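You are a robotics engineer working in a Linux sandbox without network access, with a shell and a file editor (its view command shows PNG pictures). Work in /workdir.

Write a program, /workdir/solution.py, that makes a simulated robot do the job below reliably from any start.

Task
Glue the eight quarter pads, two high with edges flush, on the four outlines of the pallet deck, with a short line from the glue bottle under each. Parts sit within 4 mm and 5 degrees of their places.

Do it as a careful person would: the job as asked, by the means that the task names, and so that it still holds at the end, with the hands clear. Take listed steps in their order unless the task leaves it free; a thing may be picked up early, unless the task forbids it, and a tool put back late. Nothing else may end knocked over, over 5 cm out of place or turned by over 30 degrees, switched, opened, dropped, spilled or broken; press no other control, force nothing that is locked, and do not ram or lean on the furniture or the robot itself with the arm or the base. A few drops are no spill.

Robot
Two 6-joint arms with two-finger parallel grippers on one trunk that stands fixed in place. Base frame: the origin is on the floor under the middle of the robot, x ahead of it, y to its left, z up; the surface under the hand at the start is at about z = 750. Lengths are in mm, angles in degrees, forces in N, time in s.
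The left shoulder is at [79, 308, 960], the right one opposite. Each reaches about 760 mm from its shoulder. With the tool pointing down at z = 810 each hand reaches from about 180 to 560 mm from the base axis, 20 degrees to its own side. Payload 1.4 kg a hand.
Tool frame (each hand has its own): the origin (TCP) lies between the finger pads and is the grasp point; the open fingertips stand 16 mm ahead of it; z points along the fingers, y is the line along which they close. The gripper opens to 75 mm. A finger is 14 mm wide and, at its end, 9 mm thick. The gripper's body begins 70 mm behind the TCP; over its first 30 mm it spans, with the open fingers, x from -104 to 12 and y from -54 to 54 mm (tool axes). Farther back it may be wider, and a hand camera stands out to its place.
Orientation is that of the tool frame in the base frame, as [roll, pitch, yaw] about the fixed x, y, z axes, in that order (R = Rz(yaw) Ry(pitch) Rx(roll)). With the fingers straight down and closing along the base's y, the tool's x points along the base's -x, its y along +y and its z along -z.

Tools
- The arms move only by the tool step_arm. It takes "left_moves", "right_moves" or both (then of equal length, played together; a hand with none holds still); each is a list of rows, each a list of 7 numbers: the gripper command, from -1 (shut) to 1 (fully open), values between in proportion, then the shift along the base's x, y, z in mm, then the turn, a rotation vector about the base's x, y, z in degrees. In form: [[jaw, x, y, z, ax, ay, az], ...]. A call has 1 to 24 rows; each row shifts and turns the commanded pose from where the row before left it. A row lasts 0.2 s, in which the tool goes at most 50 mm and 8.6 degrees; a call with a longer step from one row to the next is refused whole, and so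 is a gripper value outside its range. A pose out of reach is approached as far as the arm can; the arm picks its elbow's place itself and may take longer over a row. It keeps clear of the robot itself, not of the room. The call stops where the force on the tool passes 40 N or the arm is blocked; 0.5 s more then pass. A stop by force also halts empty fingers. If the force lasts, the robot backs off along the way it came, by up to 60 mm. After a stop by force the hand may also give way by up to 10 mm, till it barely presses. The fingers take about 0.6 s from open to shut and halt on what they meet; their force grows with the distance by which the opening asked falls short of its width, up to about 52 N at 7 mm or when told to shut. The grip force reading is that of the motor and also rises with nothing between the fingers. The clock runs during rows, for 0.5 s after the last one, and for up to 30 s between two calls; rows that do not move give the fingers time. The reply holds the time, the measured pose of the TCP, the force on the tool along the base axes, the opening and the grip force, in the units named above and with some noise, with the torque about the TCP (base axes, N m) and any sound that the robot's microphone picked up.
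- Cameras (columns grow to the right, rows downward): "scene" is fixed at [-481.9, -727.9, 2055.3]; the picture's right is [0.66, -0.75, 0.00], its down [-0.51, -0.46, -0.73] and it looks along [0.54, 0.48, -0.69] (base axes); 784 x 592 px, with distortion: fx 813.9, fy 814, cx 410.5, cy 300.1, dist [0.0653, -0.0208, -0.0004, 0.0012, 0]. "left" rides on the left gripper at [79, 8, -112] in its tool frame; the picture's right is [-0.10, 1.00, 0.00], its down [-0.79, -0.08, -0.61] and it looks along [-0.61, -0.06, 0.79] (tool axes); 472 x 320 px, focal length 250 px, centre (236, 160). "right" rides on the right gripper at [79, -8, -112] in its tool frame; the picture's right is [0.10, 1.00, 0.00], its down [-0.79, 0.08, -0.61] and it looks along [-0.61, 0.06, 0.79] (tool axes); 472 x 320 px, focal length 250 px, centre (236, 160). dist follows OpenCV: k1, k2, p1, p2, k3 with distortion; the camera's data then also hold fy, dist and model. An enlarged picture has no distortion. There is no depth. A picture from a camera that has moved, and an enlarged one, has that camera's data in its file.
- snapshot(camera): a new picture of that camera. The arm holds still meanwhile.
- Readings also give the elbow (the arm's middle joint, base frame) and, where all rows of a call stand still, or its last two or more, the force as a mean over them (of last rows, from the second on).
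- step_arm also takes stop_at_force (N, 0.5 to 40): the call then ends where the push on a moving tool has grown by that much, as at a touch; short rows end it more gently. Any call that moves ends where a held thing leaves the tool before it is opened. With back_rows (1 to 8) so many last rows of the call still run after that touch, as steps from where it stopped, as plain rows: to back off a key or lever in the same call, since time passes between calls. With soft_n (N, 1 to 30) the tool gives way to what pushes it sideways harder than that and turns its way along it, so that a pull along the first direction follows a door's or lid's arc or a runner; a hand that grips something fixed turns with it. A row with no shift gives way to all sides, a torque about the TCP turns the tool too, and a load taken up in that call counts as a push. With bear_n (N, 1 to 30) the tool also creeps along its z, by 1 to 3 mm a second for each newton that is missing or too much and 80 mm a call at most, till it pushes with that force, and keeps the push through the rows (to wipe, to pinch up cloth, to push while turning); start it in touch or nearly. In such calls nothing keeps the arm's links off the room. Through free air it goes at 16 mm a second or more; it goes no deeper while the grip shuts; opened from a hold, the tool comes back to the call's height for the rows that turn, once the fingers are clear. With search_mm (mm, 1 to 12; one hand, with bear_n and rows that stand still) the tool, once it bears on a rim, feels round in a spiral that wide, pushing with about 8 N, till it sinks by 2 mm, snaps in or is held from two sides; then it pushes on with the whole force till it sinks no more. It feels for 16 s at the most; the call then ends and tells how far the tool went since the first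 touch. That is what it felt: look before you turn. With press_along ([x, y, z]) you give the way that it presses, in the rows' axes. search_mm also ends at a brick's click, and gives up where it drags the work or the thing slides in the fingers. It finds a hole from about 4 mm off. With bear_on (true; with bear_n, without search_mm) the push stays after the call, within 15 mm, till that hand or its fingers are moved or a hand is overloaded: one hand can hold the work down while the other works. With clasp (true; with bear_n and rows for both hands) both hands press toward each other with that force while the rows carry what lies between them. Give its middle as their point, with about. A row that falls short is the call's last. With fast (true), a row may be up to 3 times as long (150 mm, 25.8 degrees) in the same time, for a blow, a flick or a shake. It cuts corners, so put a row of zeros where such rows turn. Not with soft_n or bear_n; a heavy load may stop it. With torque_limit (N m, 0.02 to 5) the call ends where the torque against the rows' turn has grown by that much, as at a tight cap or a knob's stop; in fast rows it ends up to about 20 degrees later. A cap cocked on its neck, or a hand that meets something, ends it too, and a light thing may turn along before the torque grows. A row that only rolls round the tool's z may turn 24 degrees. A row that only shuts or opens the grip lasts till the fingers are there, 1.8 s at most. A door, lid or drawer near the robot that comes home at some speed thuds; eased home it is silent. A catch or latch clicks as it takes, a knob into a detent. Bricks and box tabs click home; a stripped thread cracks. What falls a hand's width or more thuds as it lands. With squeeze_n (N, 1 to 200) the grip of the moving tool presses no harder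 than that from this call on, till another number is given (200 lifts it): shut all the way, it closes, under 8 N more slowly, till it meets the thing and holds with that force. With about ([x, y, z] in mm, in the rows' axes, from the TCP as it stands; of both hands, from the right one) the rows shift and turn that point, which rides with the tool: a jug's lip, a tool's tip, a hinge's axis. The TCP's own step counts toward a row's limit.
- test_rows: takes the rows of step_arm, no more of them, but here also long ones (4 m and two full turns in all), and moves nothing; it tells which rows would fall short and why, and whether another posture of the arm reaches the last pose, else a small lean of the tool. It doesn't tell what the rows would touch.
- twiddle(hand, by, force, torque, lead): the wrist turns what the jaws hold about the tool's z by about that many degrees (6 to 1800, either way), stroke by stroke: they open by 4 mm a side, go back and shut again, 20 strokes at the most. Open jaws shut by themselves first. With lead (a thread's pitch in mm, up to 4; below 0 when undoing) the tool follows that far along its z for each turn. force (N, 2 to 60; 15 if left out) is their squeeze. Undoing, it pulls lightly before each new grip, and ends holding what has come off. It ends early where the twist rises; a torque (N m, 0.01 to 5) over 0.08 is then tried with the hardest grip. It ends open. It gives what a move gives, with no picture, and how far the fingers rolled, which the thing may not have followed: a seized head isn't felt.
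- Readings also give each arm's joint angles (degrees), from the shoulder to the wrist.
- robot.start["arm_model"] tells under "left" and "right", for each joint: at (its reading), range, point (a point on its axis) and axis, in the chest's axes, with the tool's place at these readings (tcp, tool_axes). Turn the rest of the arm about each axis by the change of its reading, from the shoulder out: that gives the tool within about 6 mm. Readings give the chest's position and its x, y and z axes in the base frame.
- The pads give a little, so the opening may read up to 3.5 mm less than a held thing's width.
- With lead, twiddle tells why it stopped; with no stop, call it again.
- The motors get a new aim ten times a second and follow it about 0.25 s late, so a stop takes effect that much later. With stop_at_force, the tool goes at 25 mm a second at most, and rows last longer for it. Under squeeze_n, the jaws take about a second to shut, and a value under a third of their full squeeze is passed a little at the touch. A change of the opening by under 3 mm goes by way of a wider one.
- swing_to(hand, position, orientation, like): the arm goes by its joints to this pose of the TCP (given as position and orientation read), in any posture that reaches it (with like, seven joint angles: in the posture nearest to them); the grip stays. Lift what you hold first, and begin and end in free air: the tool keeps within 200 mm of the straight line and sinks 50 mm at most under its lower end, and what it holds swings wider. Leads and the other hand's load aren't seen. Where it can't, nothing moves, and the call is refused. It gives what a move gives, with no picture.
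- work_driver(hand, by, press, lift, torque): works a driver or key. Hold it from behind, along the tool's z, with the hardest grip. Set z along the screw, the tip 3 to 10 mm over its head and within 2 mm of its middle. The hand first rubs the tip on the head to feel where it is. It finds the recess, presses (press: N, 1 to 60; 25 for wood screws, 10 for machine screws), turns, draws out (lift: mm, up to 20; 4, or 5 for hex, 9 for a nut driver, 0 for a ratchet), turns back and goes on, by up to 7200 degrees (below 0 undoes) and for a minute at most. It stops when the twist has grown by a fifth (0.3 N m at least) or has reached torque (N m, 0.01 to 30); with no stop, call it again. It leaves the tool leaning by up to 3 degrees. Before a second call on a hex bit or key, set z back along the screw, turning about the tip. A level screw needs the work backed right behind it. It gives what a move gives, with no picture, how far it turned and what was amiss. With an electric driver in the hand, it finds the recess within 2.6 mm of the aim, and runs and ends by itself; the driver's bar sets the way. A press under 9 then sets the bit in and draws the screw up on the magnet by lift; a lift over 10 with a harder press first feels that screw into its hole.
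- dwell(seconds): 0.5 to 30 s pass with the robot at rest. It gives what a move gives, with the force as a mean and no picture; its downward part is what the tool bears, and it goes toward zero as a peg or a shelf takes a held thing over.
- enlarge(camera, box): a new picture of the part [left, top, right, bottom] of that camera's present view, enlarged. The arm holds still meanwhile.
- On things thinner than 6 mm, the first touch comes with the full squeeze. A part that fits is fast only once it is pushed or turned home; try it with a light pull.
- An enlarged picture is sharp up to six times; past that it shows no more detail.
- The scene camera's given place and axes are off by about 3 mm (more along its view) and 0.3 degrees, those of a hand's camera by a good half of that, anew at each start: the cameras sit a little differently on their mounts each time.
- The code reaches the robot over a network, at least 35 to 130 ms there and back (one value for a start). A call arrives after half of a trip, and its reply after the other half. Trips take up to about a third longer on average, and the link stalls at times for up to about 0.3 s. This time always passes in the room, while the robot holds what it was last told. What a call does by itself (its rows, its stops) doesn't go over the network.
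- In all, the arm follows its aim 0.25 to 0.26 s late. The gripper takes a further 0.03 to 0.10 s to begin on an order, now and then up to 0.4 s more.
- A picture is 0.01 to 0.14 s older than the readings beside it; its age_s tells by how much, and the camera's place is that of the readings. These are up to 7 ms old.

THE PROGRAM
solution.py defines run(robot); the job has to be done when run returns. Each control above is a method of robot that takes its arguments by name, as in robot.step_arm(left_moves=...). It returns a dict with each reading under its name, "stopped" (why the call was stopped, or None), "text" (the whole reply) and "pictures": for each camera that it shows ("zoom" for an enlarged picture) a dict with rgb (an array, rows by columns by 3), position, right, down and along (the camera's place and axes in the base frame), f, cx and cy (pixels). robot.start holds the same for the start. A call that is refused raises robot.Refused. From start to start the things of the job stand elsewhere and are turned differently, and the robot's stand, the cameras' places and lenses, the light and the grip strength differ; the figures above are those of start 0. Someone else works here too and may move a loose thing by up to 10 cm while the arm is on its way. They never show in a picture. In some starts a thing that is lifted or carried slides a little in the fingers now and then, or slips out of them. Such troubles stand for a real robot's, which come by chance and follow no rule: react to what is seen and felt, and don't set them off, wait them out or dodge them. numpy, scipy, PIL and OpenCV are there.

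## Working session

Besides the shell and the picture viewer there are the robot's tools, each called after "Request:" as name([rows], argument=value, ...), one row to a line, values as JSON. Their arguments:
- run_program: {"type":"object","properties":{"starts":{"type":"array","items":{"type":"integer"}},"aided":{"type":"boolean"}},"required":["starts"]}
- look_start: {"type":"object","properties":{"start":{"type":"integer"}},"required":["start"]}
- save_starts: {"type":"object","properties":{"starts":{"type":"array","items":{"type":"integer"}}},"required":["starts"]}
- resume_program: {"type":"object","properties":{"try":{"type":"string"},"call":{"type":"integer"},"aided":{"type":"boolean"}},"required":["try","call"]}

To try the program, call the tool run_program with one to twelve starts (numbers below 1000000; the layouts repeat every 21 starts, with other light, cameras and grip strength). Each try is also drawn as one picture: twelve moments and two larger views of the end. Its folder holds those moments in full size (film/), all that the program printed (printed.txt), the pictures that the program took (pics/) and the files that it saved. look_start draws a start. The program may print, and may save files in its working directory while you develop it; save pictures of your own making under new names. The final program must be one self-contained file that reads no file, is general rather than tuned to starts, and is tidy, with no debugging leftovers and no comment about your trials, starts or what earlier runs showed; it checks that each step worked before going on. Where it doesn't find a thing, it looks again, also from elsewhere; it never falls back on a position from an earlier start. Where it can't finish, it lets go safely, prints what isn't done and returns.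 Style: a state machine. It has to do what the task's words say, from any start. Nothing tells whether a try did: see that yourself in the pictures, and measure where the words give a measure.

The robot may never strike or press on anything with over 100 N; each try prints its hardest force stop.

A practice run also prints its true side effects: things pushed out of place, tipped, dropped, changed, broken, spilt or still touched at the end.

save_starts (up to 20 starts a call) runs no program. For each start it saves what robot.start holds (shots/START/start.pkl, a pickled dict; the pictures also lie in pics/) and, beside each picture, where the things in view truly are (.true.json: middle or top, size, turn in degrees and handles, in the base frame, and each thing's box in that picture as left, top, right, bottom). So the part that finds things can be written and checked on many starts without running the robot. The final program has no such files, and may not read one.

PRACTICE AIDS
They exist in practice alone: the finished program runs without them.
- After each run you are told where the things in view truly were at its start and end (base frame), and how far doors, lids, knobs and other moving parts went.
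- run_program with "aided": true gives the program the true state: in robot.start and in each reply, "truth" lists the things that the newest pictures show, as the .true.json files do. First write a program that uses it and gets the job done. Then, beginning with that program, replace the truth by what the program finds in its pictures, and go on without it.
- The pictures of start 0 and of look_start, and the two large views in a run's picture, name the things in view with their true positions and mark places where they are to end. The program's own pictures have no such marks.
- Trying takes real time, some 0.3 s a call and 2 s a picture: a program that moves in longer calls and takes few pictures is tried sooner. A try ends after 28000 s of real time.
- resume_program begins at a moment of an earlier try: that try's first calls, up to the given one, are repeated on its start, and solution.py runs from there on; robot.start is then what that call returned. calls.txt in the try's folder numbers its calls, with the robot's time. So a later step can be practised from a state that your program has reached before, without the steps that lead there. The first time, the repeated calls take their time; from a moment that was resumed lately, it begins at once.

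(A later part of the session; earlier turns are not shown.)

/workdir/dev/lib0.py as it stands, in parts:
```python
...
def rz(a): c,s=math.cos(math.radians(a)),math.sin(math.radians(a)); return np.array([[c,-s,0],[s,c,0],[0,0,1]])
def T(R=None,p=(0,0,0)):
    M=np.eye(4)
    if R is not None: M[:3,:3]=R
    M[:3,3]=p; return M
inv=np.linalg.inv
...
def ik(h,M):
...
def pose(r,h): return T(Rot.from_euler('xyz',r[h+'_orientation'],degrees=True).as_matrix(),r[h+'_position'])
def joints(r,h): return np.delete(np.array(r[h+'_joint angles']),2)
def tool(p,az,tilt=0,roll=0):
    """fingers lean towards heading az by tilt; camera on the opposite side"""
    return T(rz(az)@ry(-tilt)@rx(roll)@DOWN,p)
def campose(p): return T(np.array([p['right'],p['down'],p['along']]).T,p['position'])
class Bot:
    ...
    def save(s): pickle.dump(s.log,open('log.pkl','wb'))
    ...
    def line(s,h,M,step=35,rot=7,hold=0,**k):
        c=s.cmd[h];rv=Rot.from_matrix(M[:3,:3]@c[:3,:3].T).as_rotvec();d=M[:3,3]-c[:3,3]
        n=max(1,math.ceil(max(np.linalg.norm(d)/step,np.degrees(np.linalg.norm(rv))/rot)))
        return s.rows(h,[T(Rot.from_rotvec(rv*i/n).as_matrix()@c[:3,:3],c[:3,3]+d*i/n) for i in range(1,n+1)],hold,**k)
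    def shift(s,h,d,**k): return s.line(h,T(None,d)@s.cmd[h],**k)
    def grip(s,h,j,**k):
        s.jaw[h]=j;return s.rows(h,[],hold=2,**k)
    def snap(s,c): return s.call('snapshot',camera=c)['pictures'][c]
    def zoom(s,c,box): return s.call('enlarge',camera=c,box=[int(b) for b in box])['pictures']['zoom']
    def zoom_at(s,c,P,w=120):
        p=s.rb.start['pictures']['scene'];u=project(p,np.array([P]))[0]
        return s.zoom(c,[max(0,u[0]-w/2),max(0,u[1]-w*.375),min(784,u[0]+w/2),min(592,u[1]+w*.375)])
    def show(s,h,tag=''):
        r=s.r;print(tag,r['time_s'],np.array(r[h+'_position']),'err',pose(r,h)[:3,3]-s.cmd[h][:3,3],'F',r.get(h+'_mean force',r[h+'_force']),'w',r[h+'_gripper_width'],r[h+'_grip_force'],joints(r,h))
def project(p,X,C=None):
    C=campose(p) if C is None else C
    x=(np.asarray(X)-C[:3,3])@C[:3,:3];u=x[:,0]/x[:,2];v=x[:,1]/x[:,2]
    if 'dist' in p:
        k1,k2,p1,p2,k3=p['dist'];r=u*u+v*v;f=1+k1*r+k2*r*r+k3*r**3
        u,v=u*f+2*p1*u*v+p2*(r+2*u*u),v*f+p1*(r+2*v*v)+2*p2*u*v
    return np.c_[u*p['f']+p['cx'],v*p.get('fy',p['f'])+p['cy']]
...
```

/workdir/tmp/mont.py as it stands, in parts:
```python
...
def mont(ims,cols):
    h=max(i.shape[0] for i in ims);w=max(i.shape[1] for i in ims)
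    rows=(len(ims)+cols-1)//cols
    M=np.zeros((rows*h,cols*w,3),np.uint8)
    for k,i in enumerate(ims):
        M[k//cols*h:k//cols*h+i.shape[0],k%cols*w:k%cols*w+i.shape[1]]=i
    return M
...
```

View /workdir/tmp/m.png

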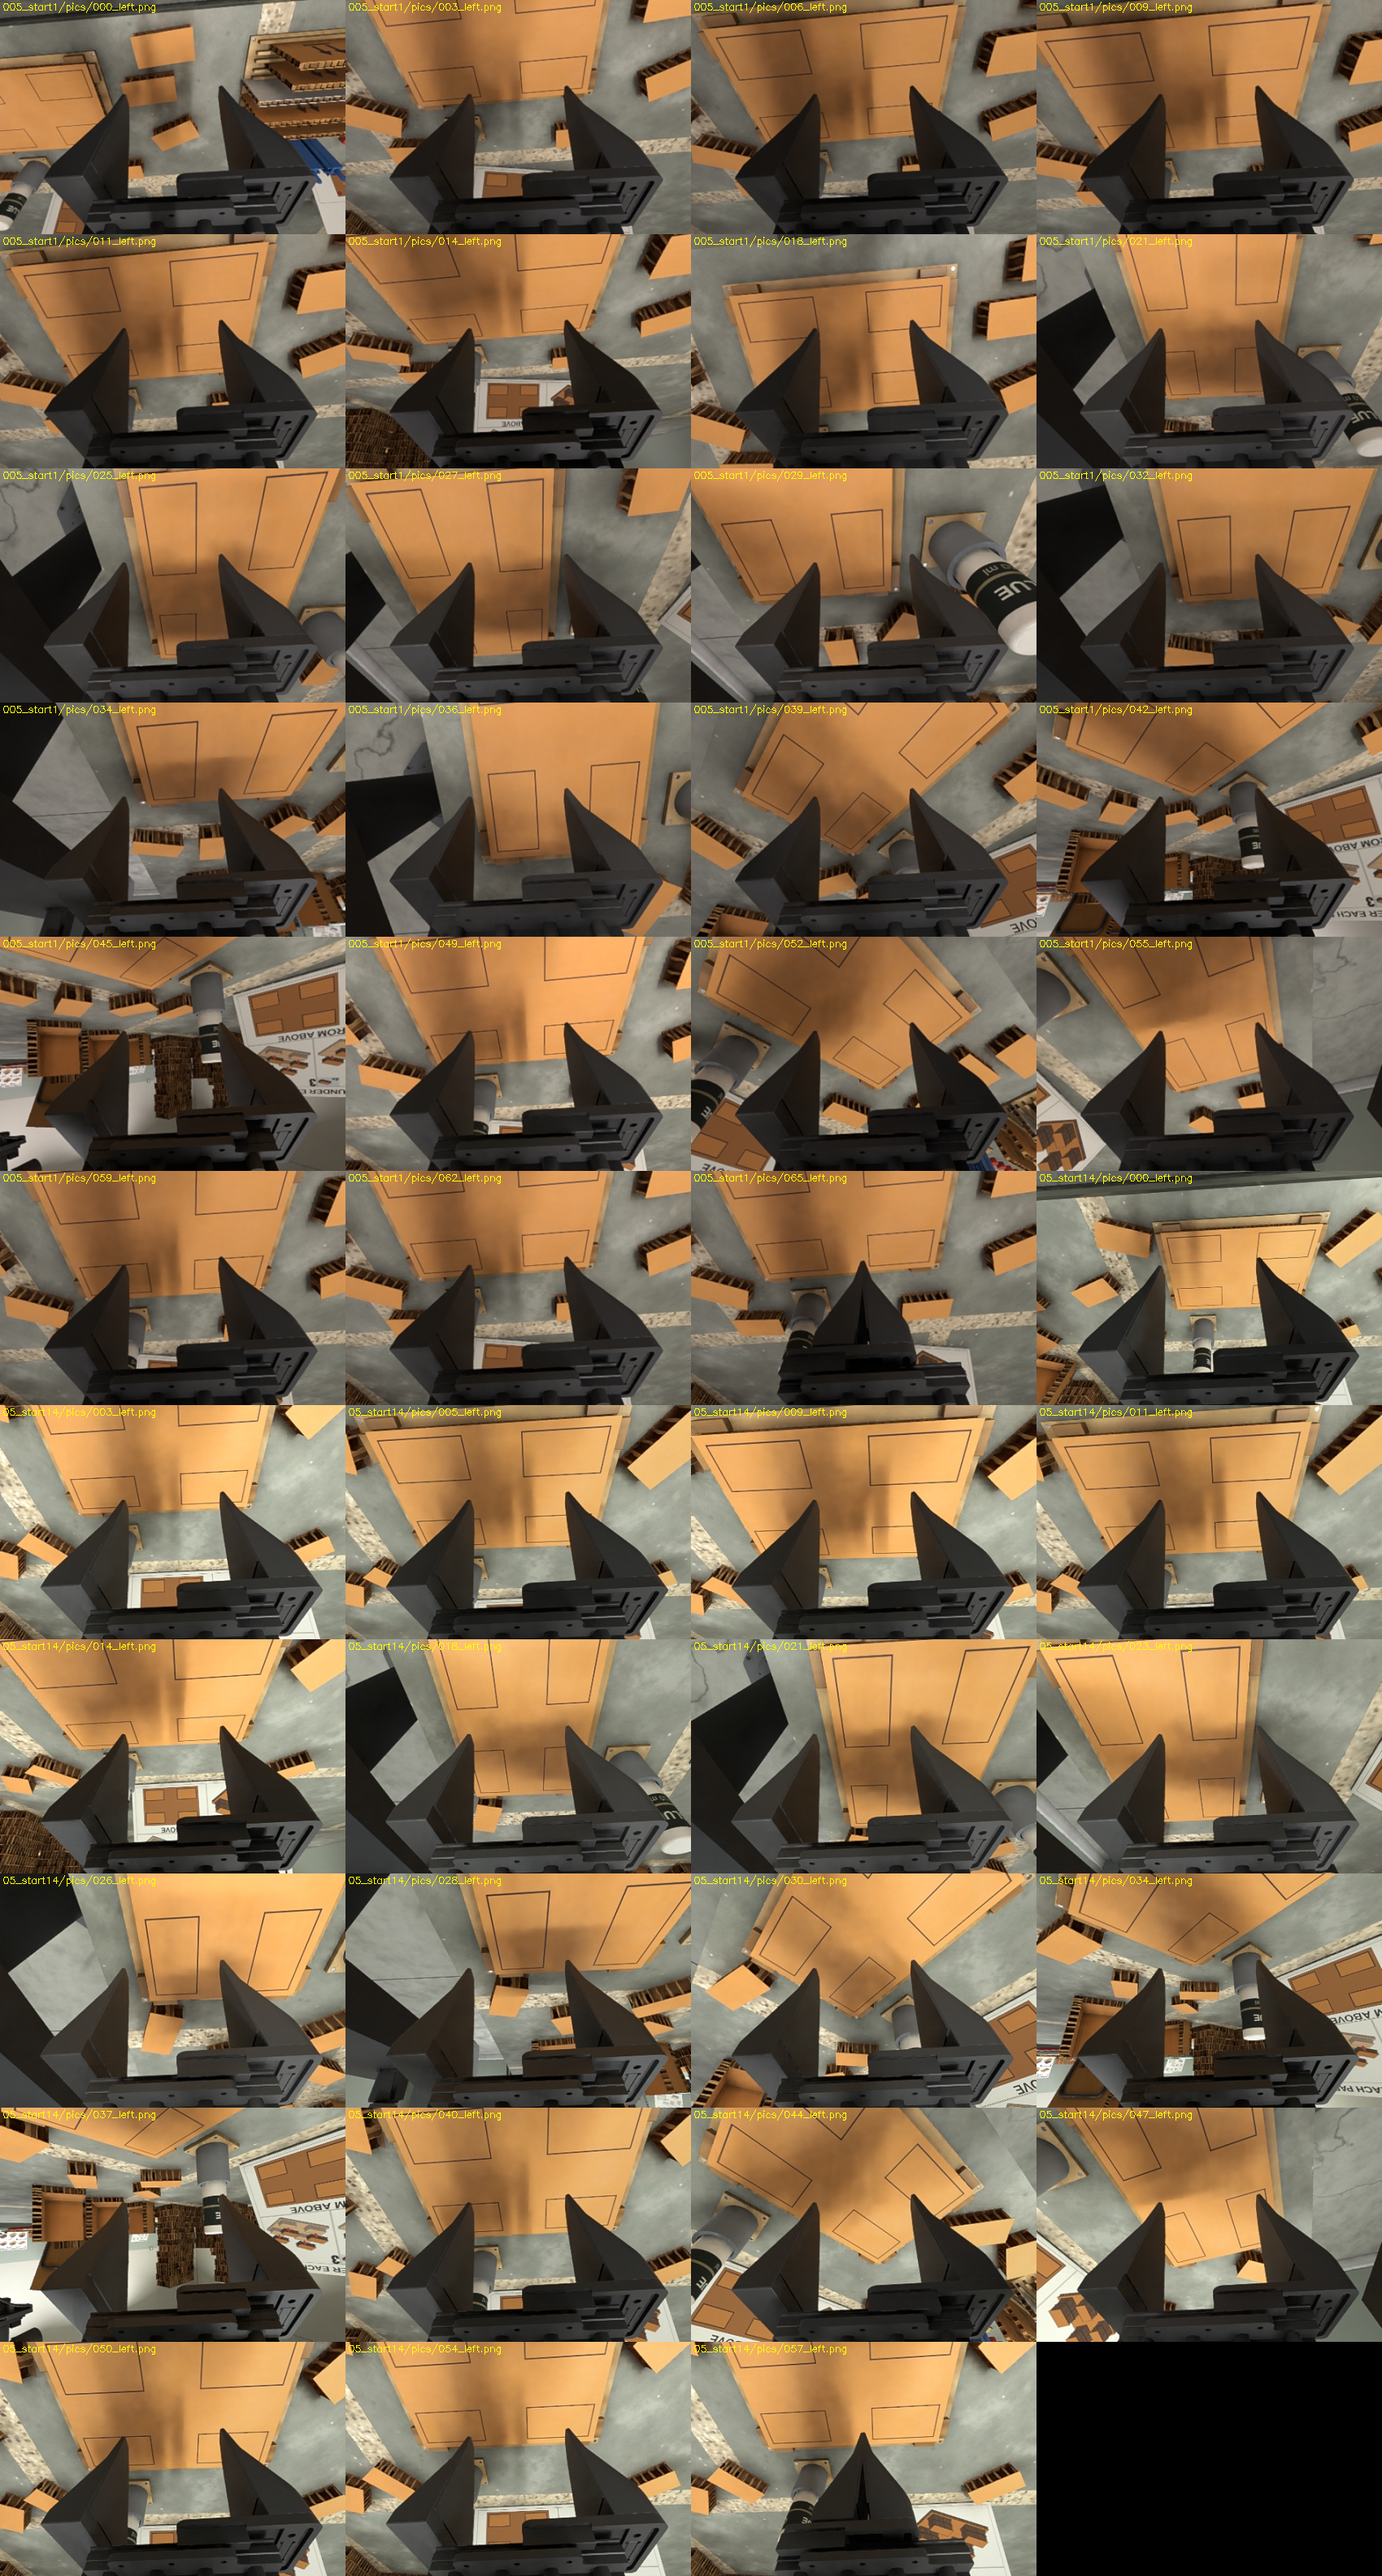

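View /workdir/tmp/m2.png

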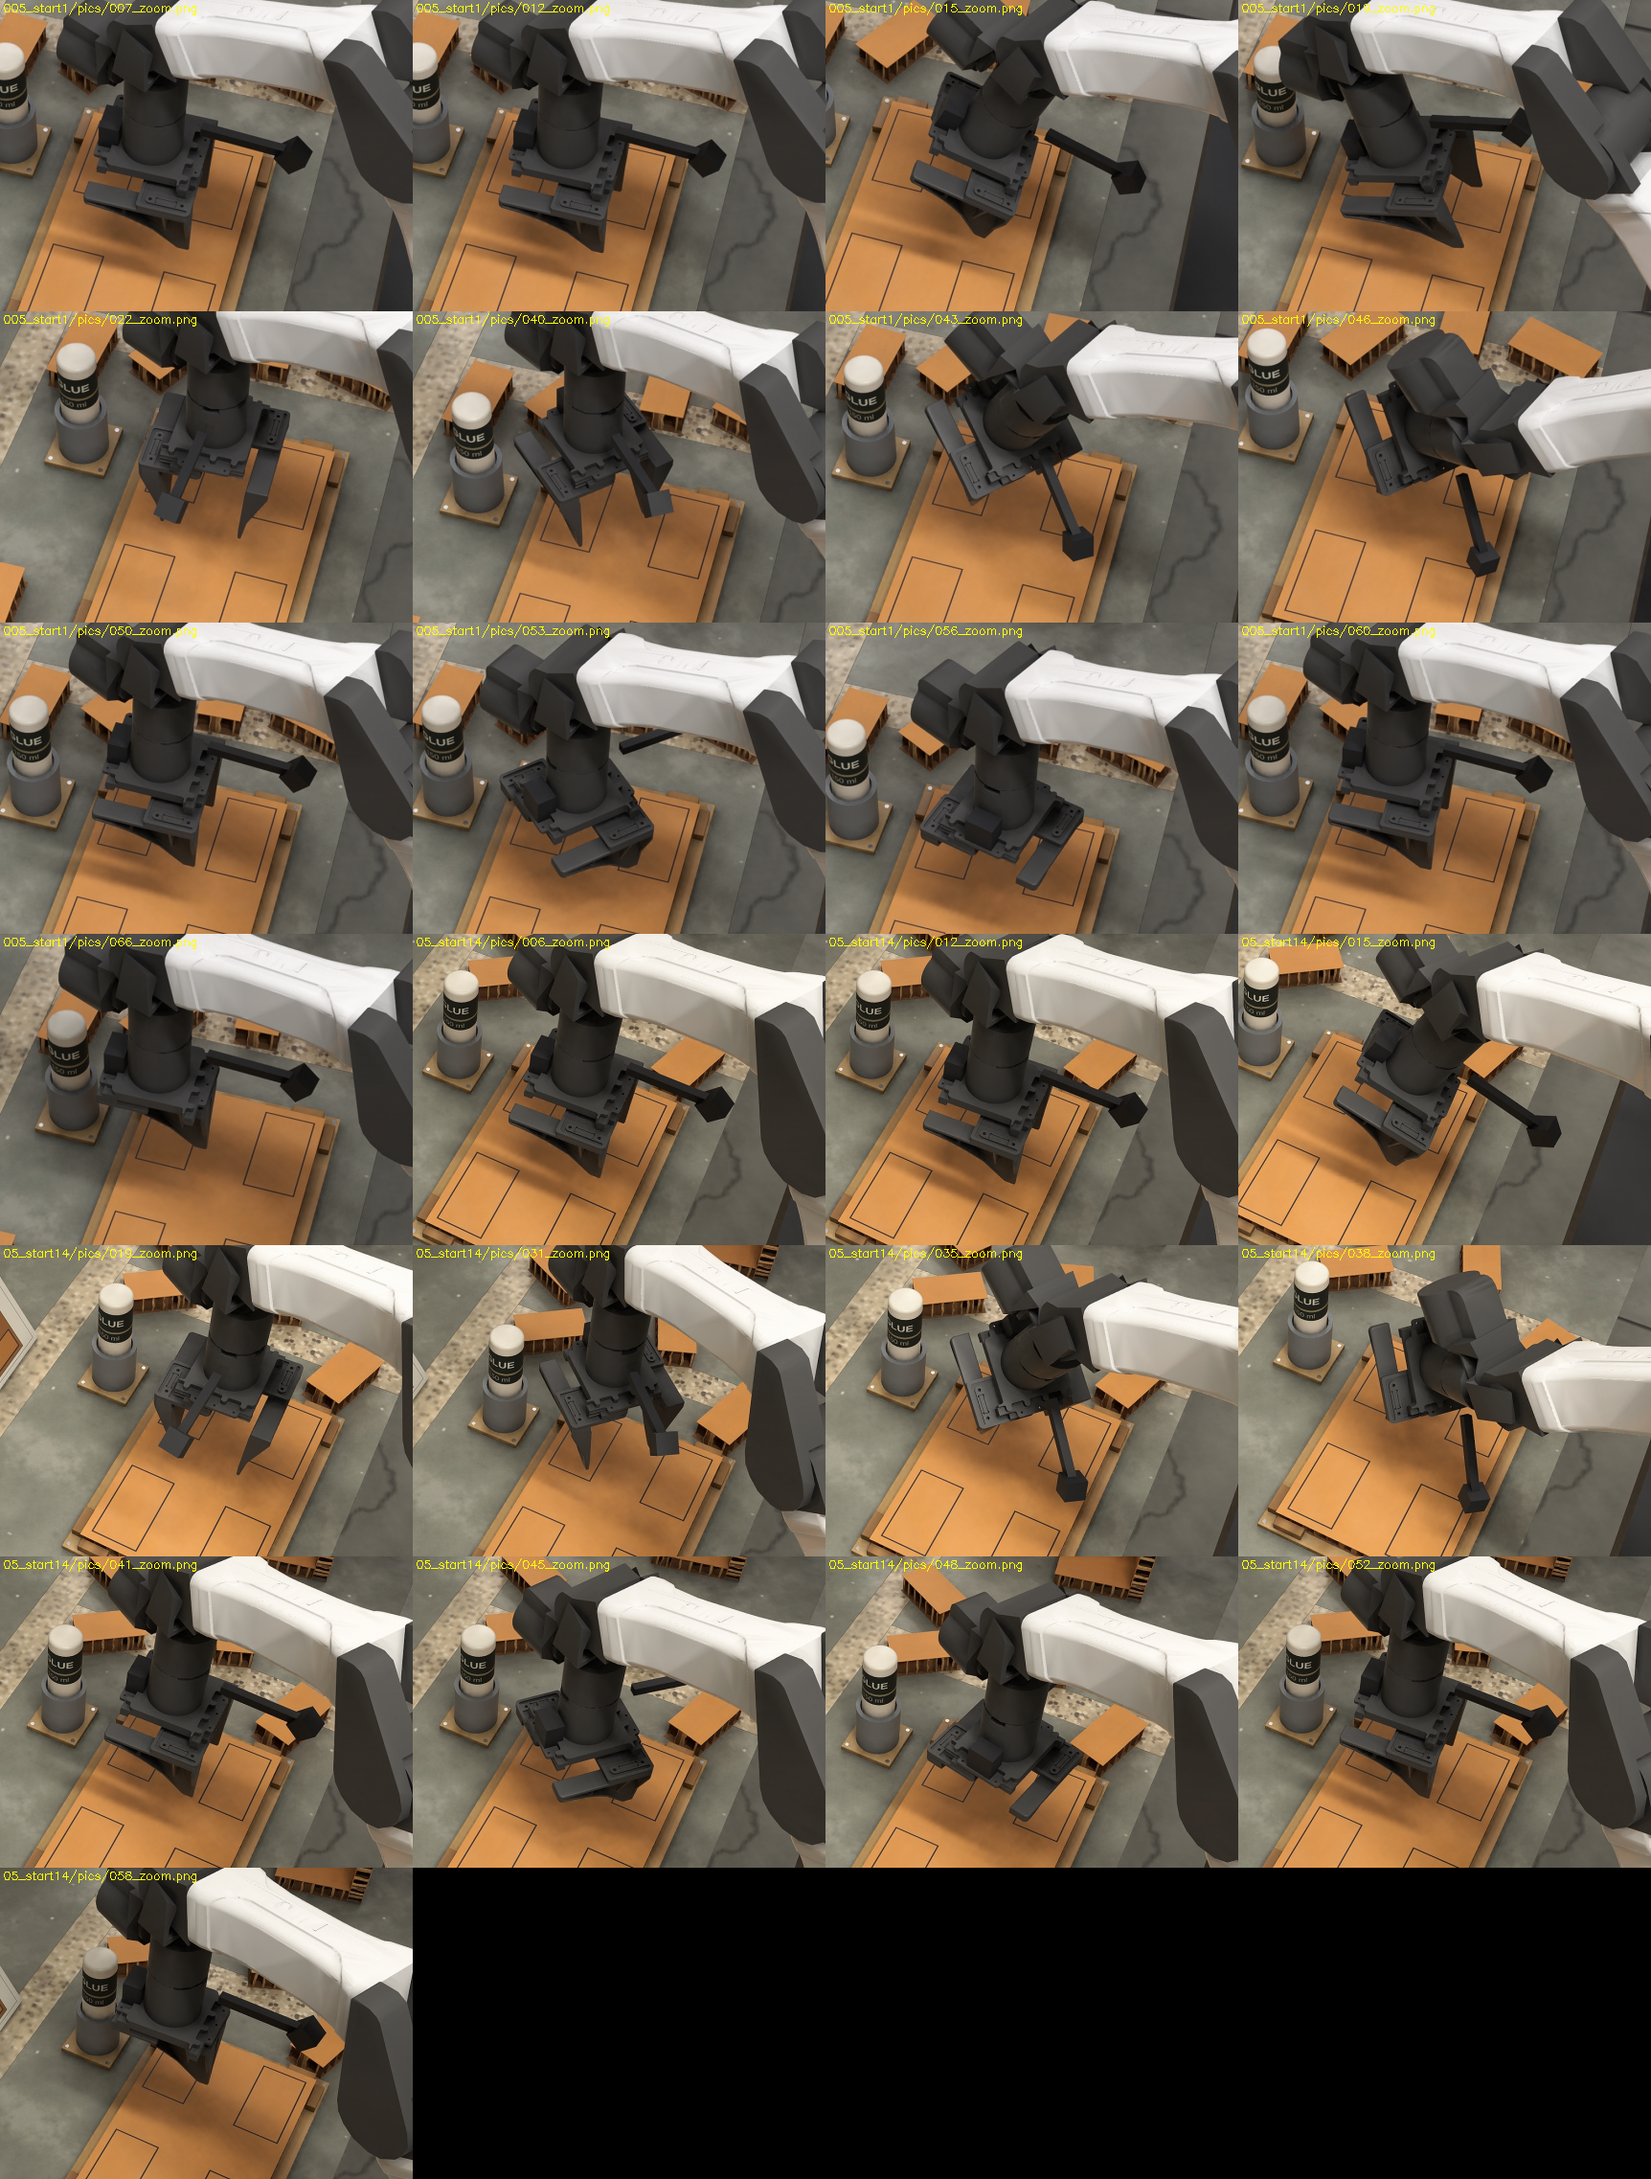

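```bash
cd /workdir/dev; cat > rect.py <<'E'
from lib0 import *
import cv2,json
def load(f):
    p=json.load(open(f+'.json'));p={k:(np.array(v) if isinstance(v,list) else v) for k,v in p.items()};p['rgb']=cv2.imread(f+'.png')[...,::-1].copy();return p
def rectify(p,F,x0,x1,y0,y1,sc,C=None):
    xs=np.arange(x0,x1,1/sc);ys=np.arange(y1,y0,-1/sc)
    X,Y=np.meshgrid(xs,ys);P=np.c_[X.ravel(),Y.ravel(),0*X.ravel()]@F[:3,:3].T+F[:3,3]
    u=project(p,P,C).astype(np.float32)
    return cv2.remap(p['rgb'],u[:,0].reshape(X.shape)-.5,u[:,1].reshape(X.shape)-.5,cv2.INTER_LINEAR)
if __name__=='__main__':
    p=load('/workdir/runs/003_start1/pics/003_zoom')
    F=T(rz(-90),[415,120,773])
    im=rectify(p,F,-180,180,-130,130,4)
    g=im[...,0].astype(float)
    def prof(a,o,sgn):
        d=np.gradient(a);pk=[i for i in range(2,len(a)-2) if abs(d[i])>2.0 and abs(d[i])>=abs(d[i-1]) and abs(d[i])>abs(d[i+1])]
        print([(float(o+sgn*i/4),round(float(d[i]),1)) for i in pk])
    prof(g[int((130-70)*4):int((130-60)*4)].mean(0),-180,1)
    prof(g[:,int((180+90)*4):int((180+100)*4)].mean(1),130,-1)
    cv2.imwrite('../tmp/m.png',cv2.resize(im[...,::-1],None,fx=.6,fy=.6,interpolation=cv2.INTER_AREA))
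E
python3 rect.py
```

```text
[(-123.25, 2.2), (-121.75, 2.3), (-65.75, 5.4), (-64.0, 5.7), (-37.0, -21.9), (-35.75, 22.2), (35.75, -20.7), (37.25, 20.6), (138.25, -19.2), (139.75, 19.5), (149.5, -12.3)]
[(117.75, 9.9), (108.5, -2.1), (106.0, 21.2), (96.0, -22.4), (94.5, 22.4), (40.0, -24.8), (38.5, 24.7), (-27.0, -26.1), (-28.5, 26.6), (-83.0, -8.3), (-84.25, 8.1)]
```

View /workdir/tmp/m.png

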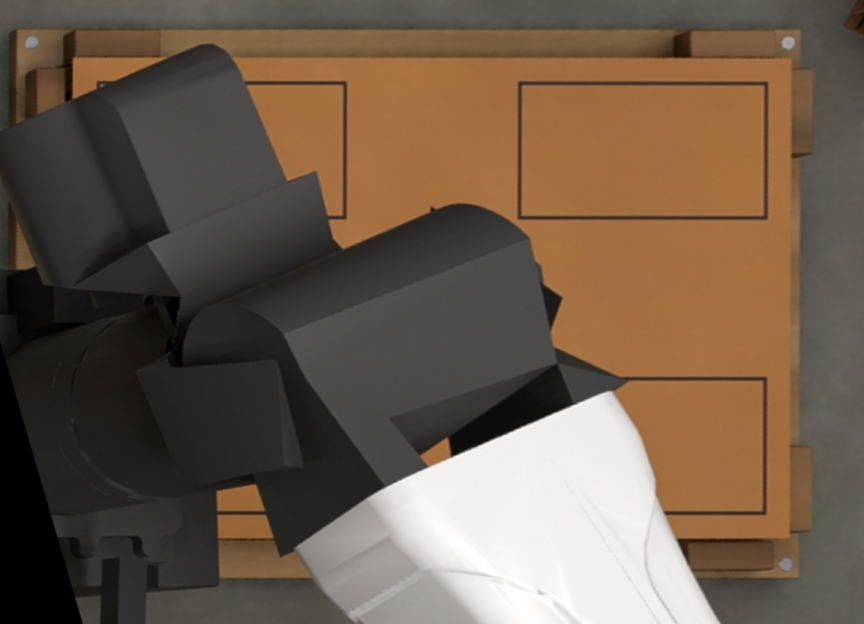

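```bash
cd /workdir/dev; cat > vis0.py <<'E'
from lib0 import *
import cv2
from scipy.ndimage import map_coordinates
def rect_pts(c,hx,hy,step=5,gap=3):
    P=[];D=[]
    for (ax,h,o) in ((0,hx,hy),(1,hy,hx)):
        t=np.linspace(-h+gap,h-gap,max(2,int(2*h/step)))
        for s in (-1,1):
            p=np.zeros((len(t),3));p[:,ax]=t;p[:,1-ax]=s*o;n=np.zeros((len(t),3));n[:,1-ax]=s
            P.append(p+c);D.append(n)
    return np.vstack(P),np.vstack(D)
SPOTS=[(x*88,y*61.5,0) for x in(-1,1) for y in(-1,1)]
OP,ON=(np.vstack(a) for a in zip(*[rect_pts(np.array(c),51.5,28) for c in SPOTS]))
def app(M,P): return P@M[:3,:3].T+M[:3,3]
def twist(x): return T(Rot.from_rotvec(x[3:],degrees=True).as_matrix(),x[:3])
def samp(im,u): return map_coordinates(im,[u[...,1]-.5,u[...,0]-.5],order=1,mode='nearest')
def ridge_map(rgb):
    f=rgb.astype(np.float32)+4;L=cv2.GaussianBlur(np.log(f[...,0]),(0,0),.7)
    k=cv2.getStructuringElement(cv2.MORPH_ELLIPSE,(7,7))
    bh=cv2.morphologyEx(L,cv2.MORPH_BLACKHAT,k)
    m=cv2.medianBlur(rgb,9).astype(np.float32)+4
    org=(np.log(m[...,0]/m[...,2])>.5)&(m[...,0]>70)
    return (bh>.06)&org,L,org
def fit_deck(p,F,C0,search=True,dbg=None):
    rm,L,org=ridge_map(p['rgb']);H,W=L.shape
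    P=app(F,OP);N=ON@F[:3,:3].T
    C=C0
    if search:
        sm=np.exp(-(cv2.distanceTransform((~rm).astype(np.uint8),cv2.DIST_L2,3)/3)**2);sm=sm-cv2.blur(sm,(25,25))
        best=(-1,None)
        for a in np.arange(-8,8.1,1.):
          for b in np.arange(-8,8.1,1.):
            for c in np.arange(-6,6.1,2.):
                Cc=C0@twist(np.array([0,0,0,a,b,c]));u=project(p,P,Cc).astype(int)
                ok=(u[:,0]>=0)&(u[:,0]<W)&(u[:,1]>=0)&(u[:,1]<H)
                s=sm[u[ok,1],u[ok,0]].sum()
                if s>best[0]: best=(s,Cc)
        C=best[1]
    for w in (12,12,8,5,3,2,2):
        u=project(p,P,C);t=project(p,P+np.cross(N,F[:3,2]),C)-u;t/=np.linalg.norm(t,axis=1)[:,None];n=np.c_[-t[:,1],t[:,0]]
        s=np.arange(-w-3,w+3.1,.5);U=u[:,None]+s[None,:,None]*n[:,None]
        I=sum(samp(L,U+k*t[:,None]) for k in(-1.5,0,1.5))/3;O=samp(org.astype(float),U)
        r=(np.minimum(I[:,:-10],I[:,10:])-I[:,5:-5])*(O[:,5:-5]>.5)
        k=r[:,1:-1].argmax(1)+1;i=np.arange(len(k));I5=I[:,5:-5]
        den=I5[i,k-1]+I5[i,k+1]-2*I5[i,k];d=s[k+5]+.5*np.clip(.5*(I5[i,k-1]-I5[i,k+1])/np.maximum(den,1e-5),-1,1)
        ok=(r[i,k]>.04)&(u[:,0]>3)&(u[:,0]<W-3)&(u[:,1]>3)&(u[:,1]<H-3)&((P-C[:3,3])@C[:3,2]>20)
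        m=(u+d[:,None]*n)[ok];nn=n[ok];PP=P[ok]
        for it in range(4):
            f=lambda x:((project(p,PP,C@twist(x))-m)*nn).sum(1)
            e=f(np.zeros(6));J=np.array([(f(np.eye(6)[j]*.01)-e)/.01 for j in range(6)]).T
            wt=1/(1+(e/(w/4))**2)
            Hh=J.T@(J*wt[:,None])+np.eye(6)*.01
            C=C@twist(-np.linalg.solve(Hh,J.T@(e*wt)))
    if dbg is not None:
        im=p['rgb'][...,::-1].copy()
        for q in project(p,P,C0): cv2.circle(im,(int(q[0]),int(q[1])),0,(255,0,0))
        for q in project(p,P,C): cv2.circle(im,(int(q[0]),int(q[1])),0,(0,255,0))
        dbg.append(im)
    return C,int((abs(e)<.7).sum()),float(np.median(abs(e))),np.sqrt(np.diag(inv(Hh)))*.3
E
cat > an1.py <<'E'
from vis0 import *
import sys; sys.path.insert(0,'../tmp'); from mont import mont
out={}
for run,c in(('005_start1',(415,120)),('005_start14',(415,70))):
    log=pickle.load(open(f'../runs/{run}/log.pkl','rb'));F=T(rz(-90),[*c,773]);dbg=[];data=[]
    for name,k,r in log:
        if 'time_s' in r: last=r
        if 'left' in r['pictures']:
            p=r['pictures']['left'];C0=campose(p);C,n,e,sd=fit_deck(p,F,C0,dbg=dbg)
            M=pose(last,'left');Mt=C@inv(C0)@M
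            print(joints(last,'left'),n,round(e,2),'dTCP',Mt[:3,3]-M[:3,3],'rot',Rot.from_matrix(Mt[:3,:3]@M[:3,:3].T).as_rotvec(degrees=True),round(sd[:3].max(),1))
            data.append((joints(last,'left'),M,Mt,n,sd,inv(M)@C0))
    print(inv(M)@C0);out[run]=data
    cv2.imwrite(f'../tmp/{run}.png',mont(dbg,4))
pickle.dump(out,open('an1.pkl','wb'))
E
python3 an1.py
```

```text
[-23.6   5.7 100.2  74.4  90.7 -23.3] 77 0.32 dTCP [ 18.57 -29.44 -44.62] rot [-0.51 -2.68  0.95] 0.8
[20.4 35.1 68.8 75.4 90.  20. ] 170 0.03 dTCP [2.79 2.31 2.4 ] rot [ 1.34 -0.41  1.24] 0.5
[23.6 24.6 93.  62.9 90.  23.2] 197 0.02 dTCP [2.24 3.33 2.04] rot [ 1.51 -0.45  1.24] 0.3
[23.8 26.1 98.1 55.1 89.9 23.4] 190 0.02 dTCP [2.49 3.46 2.6 ] rot [ 1.46 -0.49  1.29] 0.2
[23.7 24.7 94.1 62.1 90.  23.3] 196 0.02 dTCP [2.89 2.88 1.6 ] rot [ 1.44 -0.58  1.25] 0.3
[ 28.    8.6 113.6  40.7  98.8  26.4] 186 0.04 dTCP [0.95 3.35 2.22] rot [ 0.92 -0.35  1.54] 0.2
[21.2 41.2 72.3 84.5 83.5 20.2] 170 0.02 dTCP [3.79 1.16 0.94] rot [ 1.88 -0.85  0.5 ] 0.4
[ 25.1  29.2  87.   64.7  90.2 -64.6] 172 0.03 dTCP [-0.52  0.59  3.51] rot [ 1.52 -0.52  1.  ] 0.4
[ 24.8  18.2 112.3  50.1  90.2 -64.8] 172 0.02 dTCP [-0.31  1.35  3.72] rot [ 1.5  -0.6   1.06] 0.3
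[ 18.3  39.7  78.   61.6  90.3 -71.3] 177 0.02 dTCP [-0.59 -0.05  4.06] rot [ 1.4  -0.39  1.08] 0.3
[ 34.3  60.6  39.5  78.9  90.1 -56. ] 117 0.02 dTCP [1.51 1.83 2.9 ] rot [ 1.5  -0.76  1.24] 0.4
[ 43.7  35.7  86.1  59.2  90.  -46.4] 115 0.01 dTCP [1.64 3.16 2.25] rot [ 1.59 -1.03  1.2 ] 0.4
[ 37.5  23.9 103.3  41.1  74.5 -50.8] 124 0.02 dTCP [-0.13  3.52  1.66] rot [ 1.81 -0.39  1.3 ] 0.3
[ 48.7  49.3  66.9  78.3 102.6 -39.9] 103 0.01 dTCP [3.61 0.53 2.41] rot [ 1.15 -1.84  0.92] 0.6
[ 28.9  41.   68.1  71.8  90.2 -16.9] 176 0.03 dTCP [1.51 0.56 2.38] rot [ 1.64 -0.6   0.93] 0.3
[ 25.1  14.7 108.8  29.1  80.4 -17.4] 124 0.02 dTCP [-1.08  2.25  1.47] rot [1.09 0.18 1.56] 0.4
[ 21.5   4.2 131.4  -2.3  72.5 -16.3] 83 0.02 dTCP [-2.2   2.78  0.45] rot [0.56 0.68 1.59] 0.6
[26.2 31.8 81.5 66.1 89.8 25.7] 186 0.03 dTCP [2.23 1.76 2.16] rot [ 1.39 -0.57  1.1 ] 0.3
[22.9 27.9 88.8 64.1 89.8 67. ] 192 0.02 dTCP [1.36 2.37 0.99] rot [ 1.52 -0.41  0.91] 0.3
[ 26.3  25.5  92.2  63.1  90.  101. ] 152 0.02 dTCP [2.11 5.25 0.79] rot [ 1.49 -0.57  1.23] 0.4
[25.8 31.9 81.4 66.3 89.9 26.5] 178 0.03 dTCP [2.99 3.17 2.04] rot [ 1.51 -0.57  1.38] 0.3
[20.8 34.8 69.7 74.9 90.  21.2] 171 0.03 dTCP [1.99 1.   2.38] rot [ 1.46 -0.46  1.08] 0.4
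[20.8 35.  69.4 75.1 90.  21. ] 178 0.03 dTCP [1.92 1.04 2.35] rot [ 1.45 -0.42  1.1 ] 0.4
[[  -0.1    -0.79   -0.61   79.2 ]
 [   1.     -0.08   -0.06    6.69]
 [  -0.     -0.61    0.79 -111.72]
 [   0.      0.      0.      1.  ]]
[47.7 24.6 70.1 84.9 89.4 47.4] 204 0.09 dTCP [ 2.28  1.04 -1.86] rot [-0.01  0.22  2.2 ] 0.6
[26.9 40.7 60.1 79.2 89.8 26.9] 172 0.04 dTCP [ 1.92 -0.06 -0.78] rot [-0.48  0.18  2.04] 0.4
[30.4 29.5 86.3 64.6 89.8 30.3] 199 0.03 dTCP [ 2.77  1.8  -1.08] rot [-0.38  0.21  2.24] 0.3
[30.5 30.  92.6 56.3 89.8 30.3] 193 0.03 dTCP [ 2.84  2.15 -0.37] rot [-0.43  0.19  2.25] 0.2
[30.4 29.5 87.8 63.9 89.8 30.3] 195 0.03 dTCP [ 2.98  1.6  -1.14] rot [-0.4   0.09  2.27] 0.2
[ 35.4  14.2 107.2  42.7 101.2  33.7] 188 0.05 dTCP [ 1.88  2.39 -1.  ] rot [-0.95  0.38  1.8 ] 0.2
[ 31.4  32.8  80.   66.7  89.9 -58.5] 169 0.03 dTCP [-1.8  -0.12 -1.41] rot [-0.5   0.47  2.02] 0.3
[ 31.8  22.6 106.3  51.6  89.9 -58.2] 175 0.02 dTCP [-1.15  2.18 -1.33] rot [-0.45  0.44  2.3 ] 0.2
[ 24.2  43.8  70.6  64.8  90.  -65.7] 185 0.03 dTCP [-1.48 -0.28 -1.14] rot [-0.69  0.36  2.02] 0.2
[ 48.5  42.   74.2  63.3  89.7 -41.7] 119 0.01 dTCP [-0.34  2.62 -3.05] rot [-0.07  0.52  2.23] 0.4
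[ 43.4  30.   94.4  42.3  76.2 -44.9] 122 0.01 dTCP [-1.99  1.63 -2.26] rot [0.24 1.1  1.69] 0.2
[ 34.3  46.6  56.5  76.3  89.4 -11.3] 170 0.03 dTCP [-0.08 -0.91 -1.76] rot [-0.42  0.4   1.93] 0.3
[ 31.9  19.4 103.2  28.8  83.8 -11.5] 122 0.02 dTCP [-0.74  0.01 -1.2 ] rot [-0.7   1.03  1.18] 0.4
[ 29.7   8.9 126.7  -3.7  78.4 -10.5] 79 0.02 dTCP [-0.59  0.39 -0.43] rot [-0.97  1.34  0.49] 0.7
[32.3 37.5 72.2 69.7 90.4 31.6] 192 0.03 dTCP [ 2.05  0.3  -1.17] rot [-0.41  0.09  1.96] 0.3
[29.6 32.8 81.5 66.3 90.2 73.7] 192 0.02 dTCP [ 2.22  2.   -1.13] rot [-0.18  0.16  1.96] 0.3
[ 32.8  31.4  83.8  65.5  90.2 107.8] 153 0.02 dTCP [ 3.34  5.11 -1.4 ] rot [-0.05  0.17  2.29] 0.4
[32.  37.9 71.7 70.  90.  32.5] 178 0.03 dTCP [ 2.9   2.26 -1.23] rot [-0.32  0.2   2.33] 0.3
[27.  40.3 60.7 78.1 90.1 27.1] 171 0.04 dTCP [ 2.   -0.14 -0.53] rot [-0.51  0.13  2.01] 0.4
[27.  40.7 60.2 78.6 90.2 27.1] 178 0.04 dTCP [ 1.86 -0.23 -0.73] rot [-0.48  0.09  2.02] 0.4
[[  -0.1    -0.79   -0.61   79.81]
 [   1.     -0.08   -0.06    7.69]
 [   0.     -0.61    0.79 -111.56]
 [   0.      0.      0.      1.  ]]
```

```bash
cd /workdir/dev; cat > an2.py <<'E'
from vis0 import *
from scipy.optimize import least_squares
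out=pickle.load(open('an1.pkl','rb'))
def tau(q):
    M,P=fk('left',q,True);u=rz(-q[0])[:,0];r=[p@u for p in P]
    m=[((r[0]+r[1])/2,1.4),((r[1]+r[2])/2,1.0),(r[3],.8),((r[3]+r[4])/2,.7)]
    t=lambda j,k:sum((x-r[j])*w for x,w in m[k:])/100
    return np.array([0,t(0,0),t(1,1),t(2,2),(M[:3,2]@rz(-q[0])[:,1])*.6,0])
for run,data in out.items():
    data=[d for d in data if np.linalg.norm(d[1][:3,3]-d[2][:3,3])<20]
    for mode in range(3):
        def res(x):
            o=[]
            for q,M,Mt,n,sd,X in data:
                q2=ik('left',M)
                Mp=fk('left',q2+x[:6]+x[12:18]*tau(q2)*(mode>1))@twist(x[6:12]*(mode>0))
                o+=[*(Mp[:3,3]-Mt[:3,3]),*(3*Rot.from_matrix(Mp[:3,:3]@Mt[:3,:3].T).as_rotvec(degrees=True))]
            return np.r_[o,x*np.r_[[.3]*6,[.5]*3,[4]*3,[1]*6]]
        s=least_squares(res,np.zeros(18));e=s.fun[:-18].reshape(-1,6)/[1,1,1,3,3,3]
        print(run,mode,s.x,'rms',e.std(0))
    print(np.c_[e,np.diff([d[0][0] for d in data],prepend=0)][:12])
E
python3 an2.py
```

```text
005_start1 0 [ 0.21 -0.01 -0.45  0.56  1.61  1.36  0.    0.    0.    0.    0.    0.    0.    0.    0.    0.    0.    0.  ] rms [1.56 1.37 0.57 0.16 0.15 0.14]
005_start1 1 [ 0.22  0.03  0.32 -0.24  1.63  1.35 -1.48  0.08 -3.67  0.05  0.09 -0.01  0.    0.    0.    0.    0.    0.  ] rms [0.75 1.   0.52 0.14 0.14 0.13]
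005_start1 2 [ 0.2  -0.17  0.15  0.13  1.6   1.32 -1.45  0.04 -2.02  0.01  0.1  -0.01  0.    0.01 -0.02  0.51  0.38  0.  ] rms [0.57 1.   0.46 0.13 0.1  0.13]
[[-0.76 -0.01 -0.49  0.15 -0.01 -0.09 20.4 ]
 [ 0.11 -0.92 -0.23 -0.03 -0.08 -0.13  3.2 ]
 [-0.23 -1.02 -0.75 -0.01 -0.02 -0.14  0.2 ]
 [-0.49 -0.48  0.2   0.03  0.03 -0.14 -0.1 ]
 [ 0.   -0.38  0.45  0.14 -0.06 -0.01  4.3 ]
 [-0.45  0.92 -0.58 -0.14  0.19  0.09 -6.8 ]
 [ 0.59  1.1  -0.12  0.07 -0.12  0.11  3.9 ]
 [ 0.42  0.57 -0.32  0.08 -0.03  0.05 -0.3 ]
 [ 0.04  1.72 -0.66  0.23 -0.01  0.08 -6.5 ]
 [-1.25 -0.59  0.27 -0.04 -0.04 -0.08 16.  ]
 [-0.58 -2.02  0.89 -0.29 -0.06 -0.1   9.4 ]
 [ 0.09 -0.9   0.6  -0.37  0.09  0.07 -6.2 ]]
005_start14 0 [-0.51  0.1   0.17 -0.21 -0.44  1.58  0.    0.    0.    0.    0.    0.    0.    0.    0.    0.    0.    0.  ] rms [1.12 1.6  0.57 0.18 0.16 0.24]
005_start14 1 [-0.47 -0.08  0.44 -0.16 -0.34  1.59 -1.94 -0.39  0.16  0.19 -0.12 -0.    0.    0.    0.    0.    0.    0.  ] rms [0.73 1.08 0.6  0.17 0.1  0.22]
005_start14 2 [-0.49 -0.25  0.03  0.01 -0.35  1.57 -1.91 -0.43  1.12  0.17 -0.11 -0.    0.    0.01  0.06  0.26  0.36  0.  ] rms [0.59 1.12 0.6  0.16 0.06 0.22]
[[  0.53  -0.67   0.66  -0.29   0.03  -0.13  47.7 ]
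 [  0.32   1.08  -0.47   0.07   0.01   0.03 -20.8 ]
 [ -0.76  -1.07  -0.15  -0.02  -0.03  -0.17   3.5 ]
 [ -0.88  -1.39  -0.75   0.01   0.    -0.19   0.1 ]
 [ -0.97  -0.91  -0.1    0.02   0.07  -0.19  -0.1 ]
 [ -0.19  -0.99  -0.07   0.18  -0.11   0.04   5.  ]
 [ -0.01   1.01  -0.23   0.16   0.04   0.04  -4.  ]
 [ -0.97  -1.74  -0.14   0.1    0.01  -0.23   0.4 ]
 [ -0.53   1.47  -0.53   0.31   0.14   0.04  -7.6 ]
 [ -0.4   -1.76   1.54  -0.17   0.03  -0.17  24.3 ]
 [  0.66  -0.84   1.45  -0.47   0.02   0.15  -5.1 ]
 [  0.84   1.19   0.37   0.01  -0.     0.13  -9.1 ]]
```

```bash
cd /workdir; cat > solution.py <<'E'
import sys; sys.path.insert(0,'/workdir/dev')
from lib0 import *
def run(robot):
    b=Bot(robot);h='left'
    b.line('right',tool([330,-110,900],60,15))
    b.snap('right')
    G=tool([592,28,878],-27,45);print(ik(h,G))
    b.line(h,tool([450,120,960],-27,45))
    b.line(h,G@T(None,[0,0,-60]));b.snap(h)
    b.line(h,G,step=15,hold=2);b.show(h);b.snap(h)
    b.grip(h,-1,squeeze_n=12);b.grip(h,-1);b.show(h,'gripped');print(b.r['text'][-300:]);b.snap(h)
    b.zoom_at('scene',[595,30,850],170)
    b.shift(h,[0,0,80],step=15,hold=2);b.show(h,'up');b.snap(h)
    b.zoom_at('scene',[595,30,870],170)
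    b.line(h,tool([476,45,930],-27,45),hold=2);b.show(h,'over');b.snap(h);b.snap('right')
    b.zoom('right',[120,0,356,160])
    b.save()
E
```

```text
(no output)
```

Request:
run_program(starts=[1], aided=true)

```text
start 1: the program ran to its end; ended at 18 s after 18 calls; force stops 0; side effects: pl glue is still touched; picture: runs/006_start1/film.png
truly, at the start (base frame, mm): quarter pad middle [310.0, -164.0, 765.0], turned -19.0 degrees; quarter pad middle [299.0, 409.0, 765.0], turned -85.0 degrees; quarter pad middle [423.0, -177.0, 765.0], turned -88.0 degrees; quarter pad middle [377.0, 374.0, 765.0], turned -86.0 degrees; quarter pad middle [534.0, -126.0, 765.0], turned -118.0 degrees; quarter pad middle [619.0, 269.0, 765.0], turned -87.0 degrees; quarter pad middle [637.0, -94.0, 765.0], turned 86.0 degrees; quarter pad middle [497.0, 416.0, 765.0], turned 115.0 degrees; short wall middle [314.0, 655.0, 808.0], turned -90.0 degrees; short wall middle [347.0, 655.0, 808.0], turned -90.0 degrees; white divider middle [380.0, 655.0, 800.0], turned -90.0 degrees; long wall middle [413.0, 655.0, 808.0], turned -90.0 degrees; long wall middle [446.0, 655.0, 808.0], turned -90.0 degrees; corner post middle [545.0, 590.0, 821.0], turned 180.0 degrees; corner protector middle [445.0, -452.0, 830.0], turned 10.0 degrees; pallet deck middle [415.0, 120.0, 765.0], turned -90.0 degrees
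truly, at the end (base frame, mm): quarter pad middle [310.0, -164.0, 765.0], turned -19.0 degrees; quarter pad middle [299.0, 409.0, 765.0], turned -85.0 degrees; quarter pad middle [423.0, -177.0, 765.0], turned -88.0 degrees; quarter pad middle [377.0, 374.0, 765.0], turned -86.0 degrees; quarter pad middle [534.0, -126.0, 765.0], turned -118.0 degrees; quarter pad middle [619.0, 269.0, 765.0], turned -87.0 degrees; quarter pad middle [637.0, -94.0, 765.0], turned 86.0 degrees; quarter pad middle [497.0, 416.0, 765.0], turned 115.0 degrees; foam-tipped glue bottle middle [479.0, 49.0, 872.0], turned -89.0 degrees; pallet deck middle [415.0, 120.0, 765.0], turned -90.0 degrees; corner protector middle [445.0, -452.0, 830.0], turned 10.0 degrees; leaflet middle [860.0, 198.0, 883.0], turned -103.0 degrees
[27.09 47.22 70.37 17.41 90.07  0.07]
 8.5 [591.8  30.2 881.2] err [-0.2  2.2  3.2] F [-6.55, 3.79, -0.25] w 74.9 0.0 [26.9 46.7 70.6 17.7 89.7 -0.3]
gripped 13.0 [591.9  29.9 881.3] err [-0.1  1.9  3.3] F [-3.6, 1.88, 0.1] w 41.2 10.8 [26.9 46.7 70.5 17.6 89.8 -0.2]
er_width: 75.1
right_grip_force: 0.1
right_joint angles: [35.0, 10.8, 0.0, 109.2, 45.9, 84.0, -23.6]
right_elbow: [116.8, -259.8, 1220.4]
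left joints allow a turn about the tool's z of: [120.0, -120.0]
chest position: [-0.0, 0.1, 960.0]
chest axes: [[1.0, 0.0, 0.0], [0.0, 1.0, 0.0], [0.0, 0.0, 1.0]]
up 15.5 [588.6  30.8 937.1] err [ -3.4   2.8 -20.9] F [-2.46, 1.69, -3.54] w 41.2 11.0 [26.9 46.5 56.8 34.3 89.7 -0.3]
over 17.6 [474.3  48.2 915. ] err [ -1.7   3.2 -15. ] F [5.06, -2.57, -1.36] w 41.2 11.3 [ 32.1  21.8 101.1  15.   93.1   3.1]
```

```bash
cd /workdir; cat > tmp/last.sh <<'E'
#!/bin/bash
# montage of the newest run's pictures: last.sh cols [first]
d=$(ls -d /workdir/runs/* | tail -1)
python3 - "$d" "$1" "${2:-1}" "${3:-9999}" <<'P'
import sys,glob,cv2,os
sys.path.insert(0,'/workdir/tmp');from mont import mont
ims=[]
for f in sorted(glob.glob(sys.argv[1]+'/pics/*.png'),key=lambda f:int(os.path.basename(f).split('_')[0])):
    if int(sys.argv[3])<=int(os.path.basename(f).split('_')[0])<=int(sys.argv[4]):
        i=cv2.imread(f);s=320/i.shape[0];i=cv2.resize(i,None,fx=s,fy=s,interpolation=cv2.INTER_AREA);cv2.putText(i,os.path.basename(f),(3,12),0,.4,(0,255,255));ims.append(i)
cv2.imwrite('/workdir/tmp/m.png',mont(ims,int(sys.argv[2])))
P
E
chmod +x tmp/last.sh; tmp/last.sh 4; cat $(ls -d runs/* | tail -1)/calls.txt | tail -3
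```

```text
16 17.7 s snapshot
17 17.9 s snapshot
18 18.0 s enlarge
```

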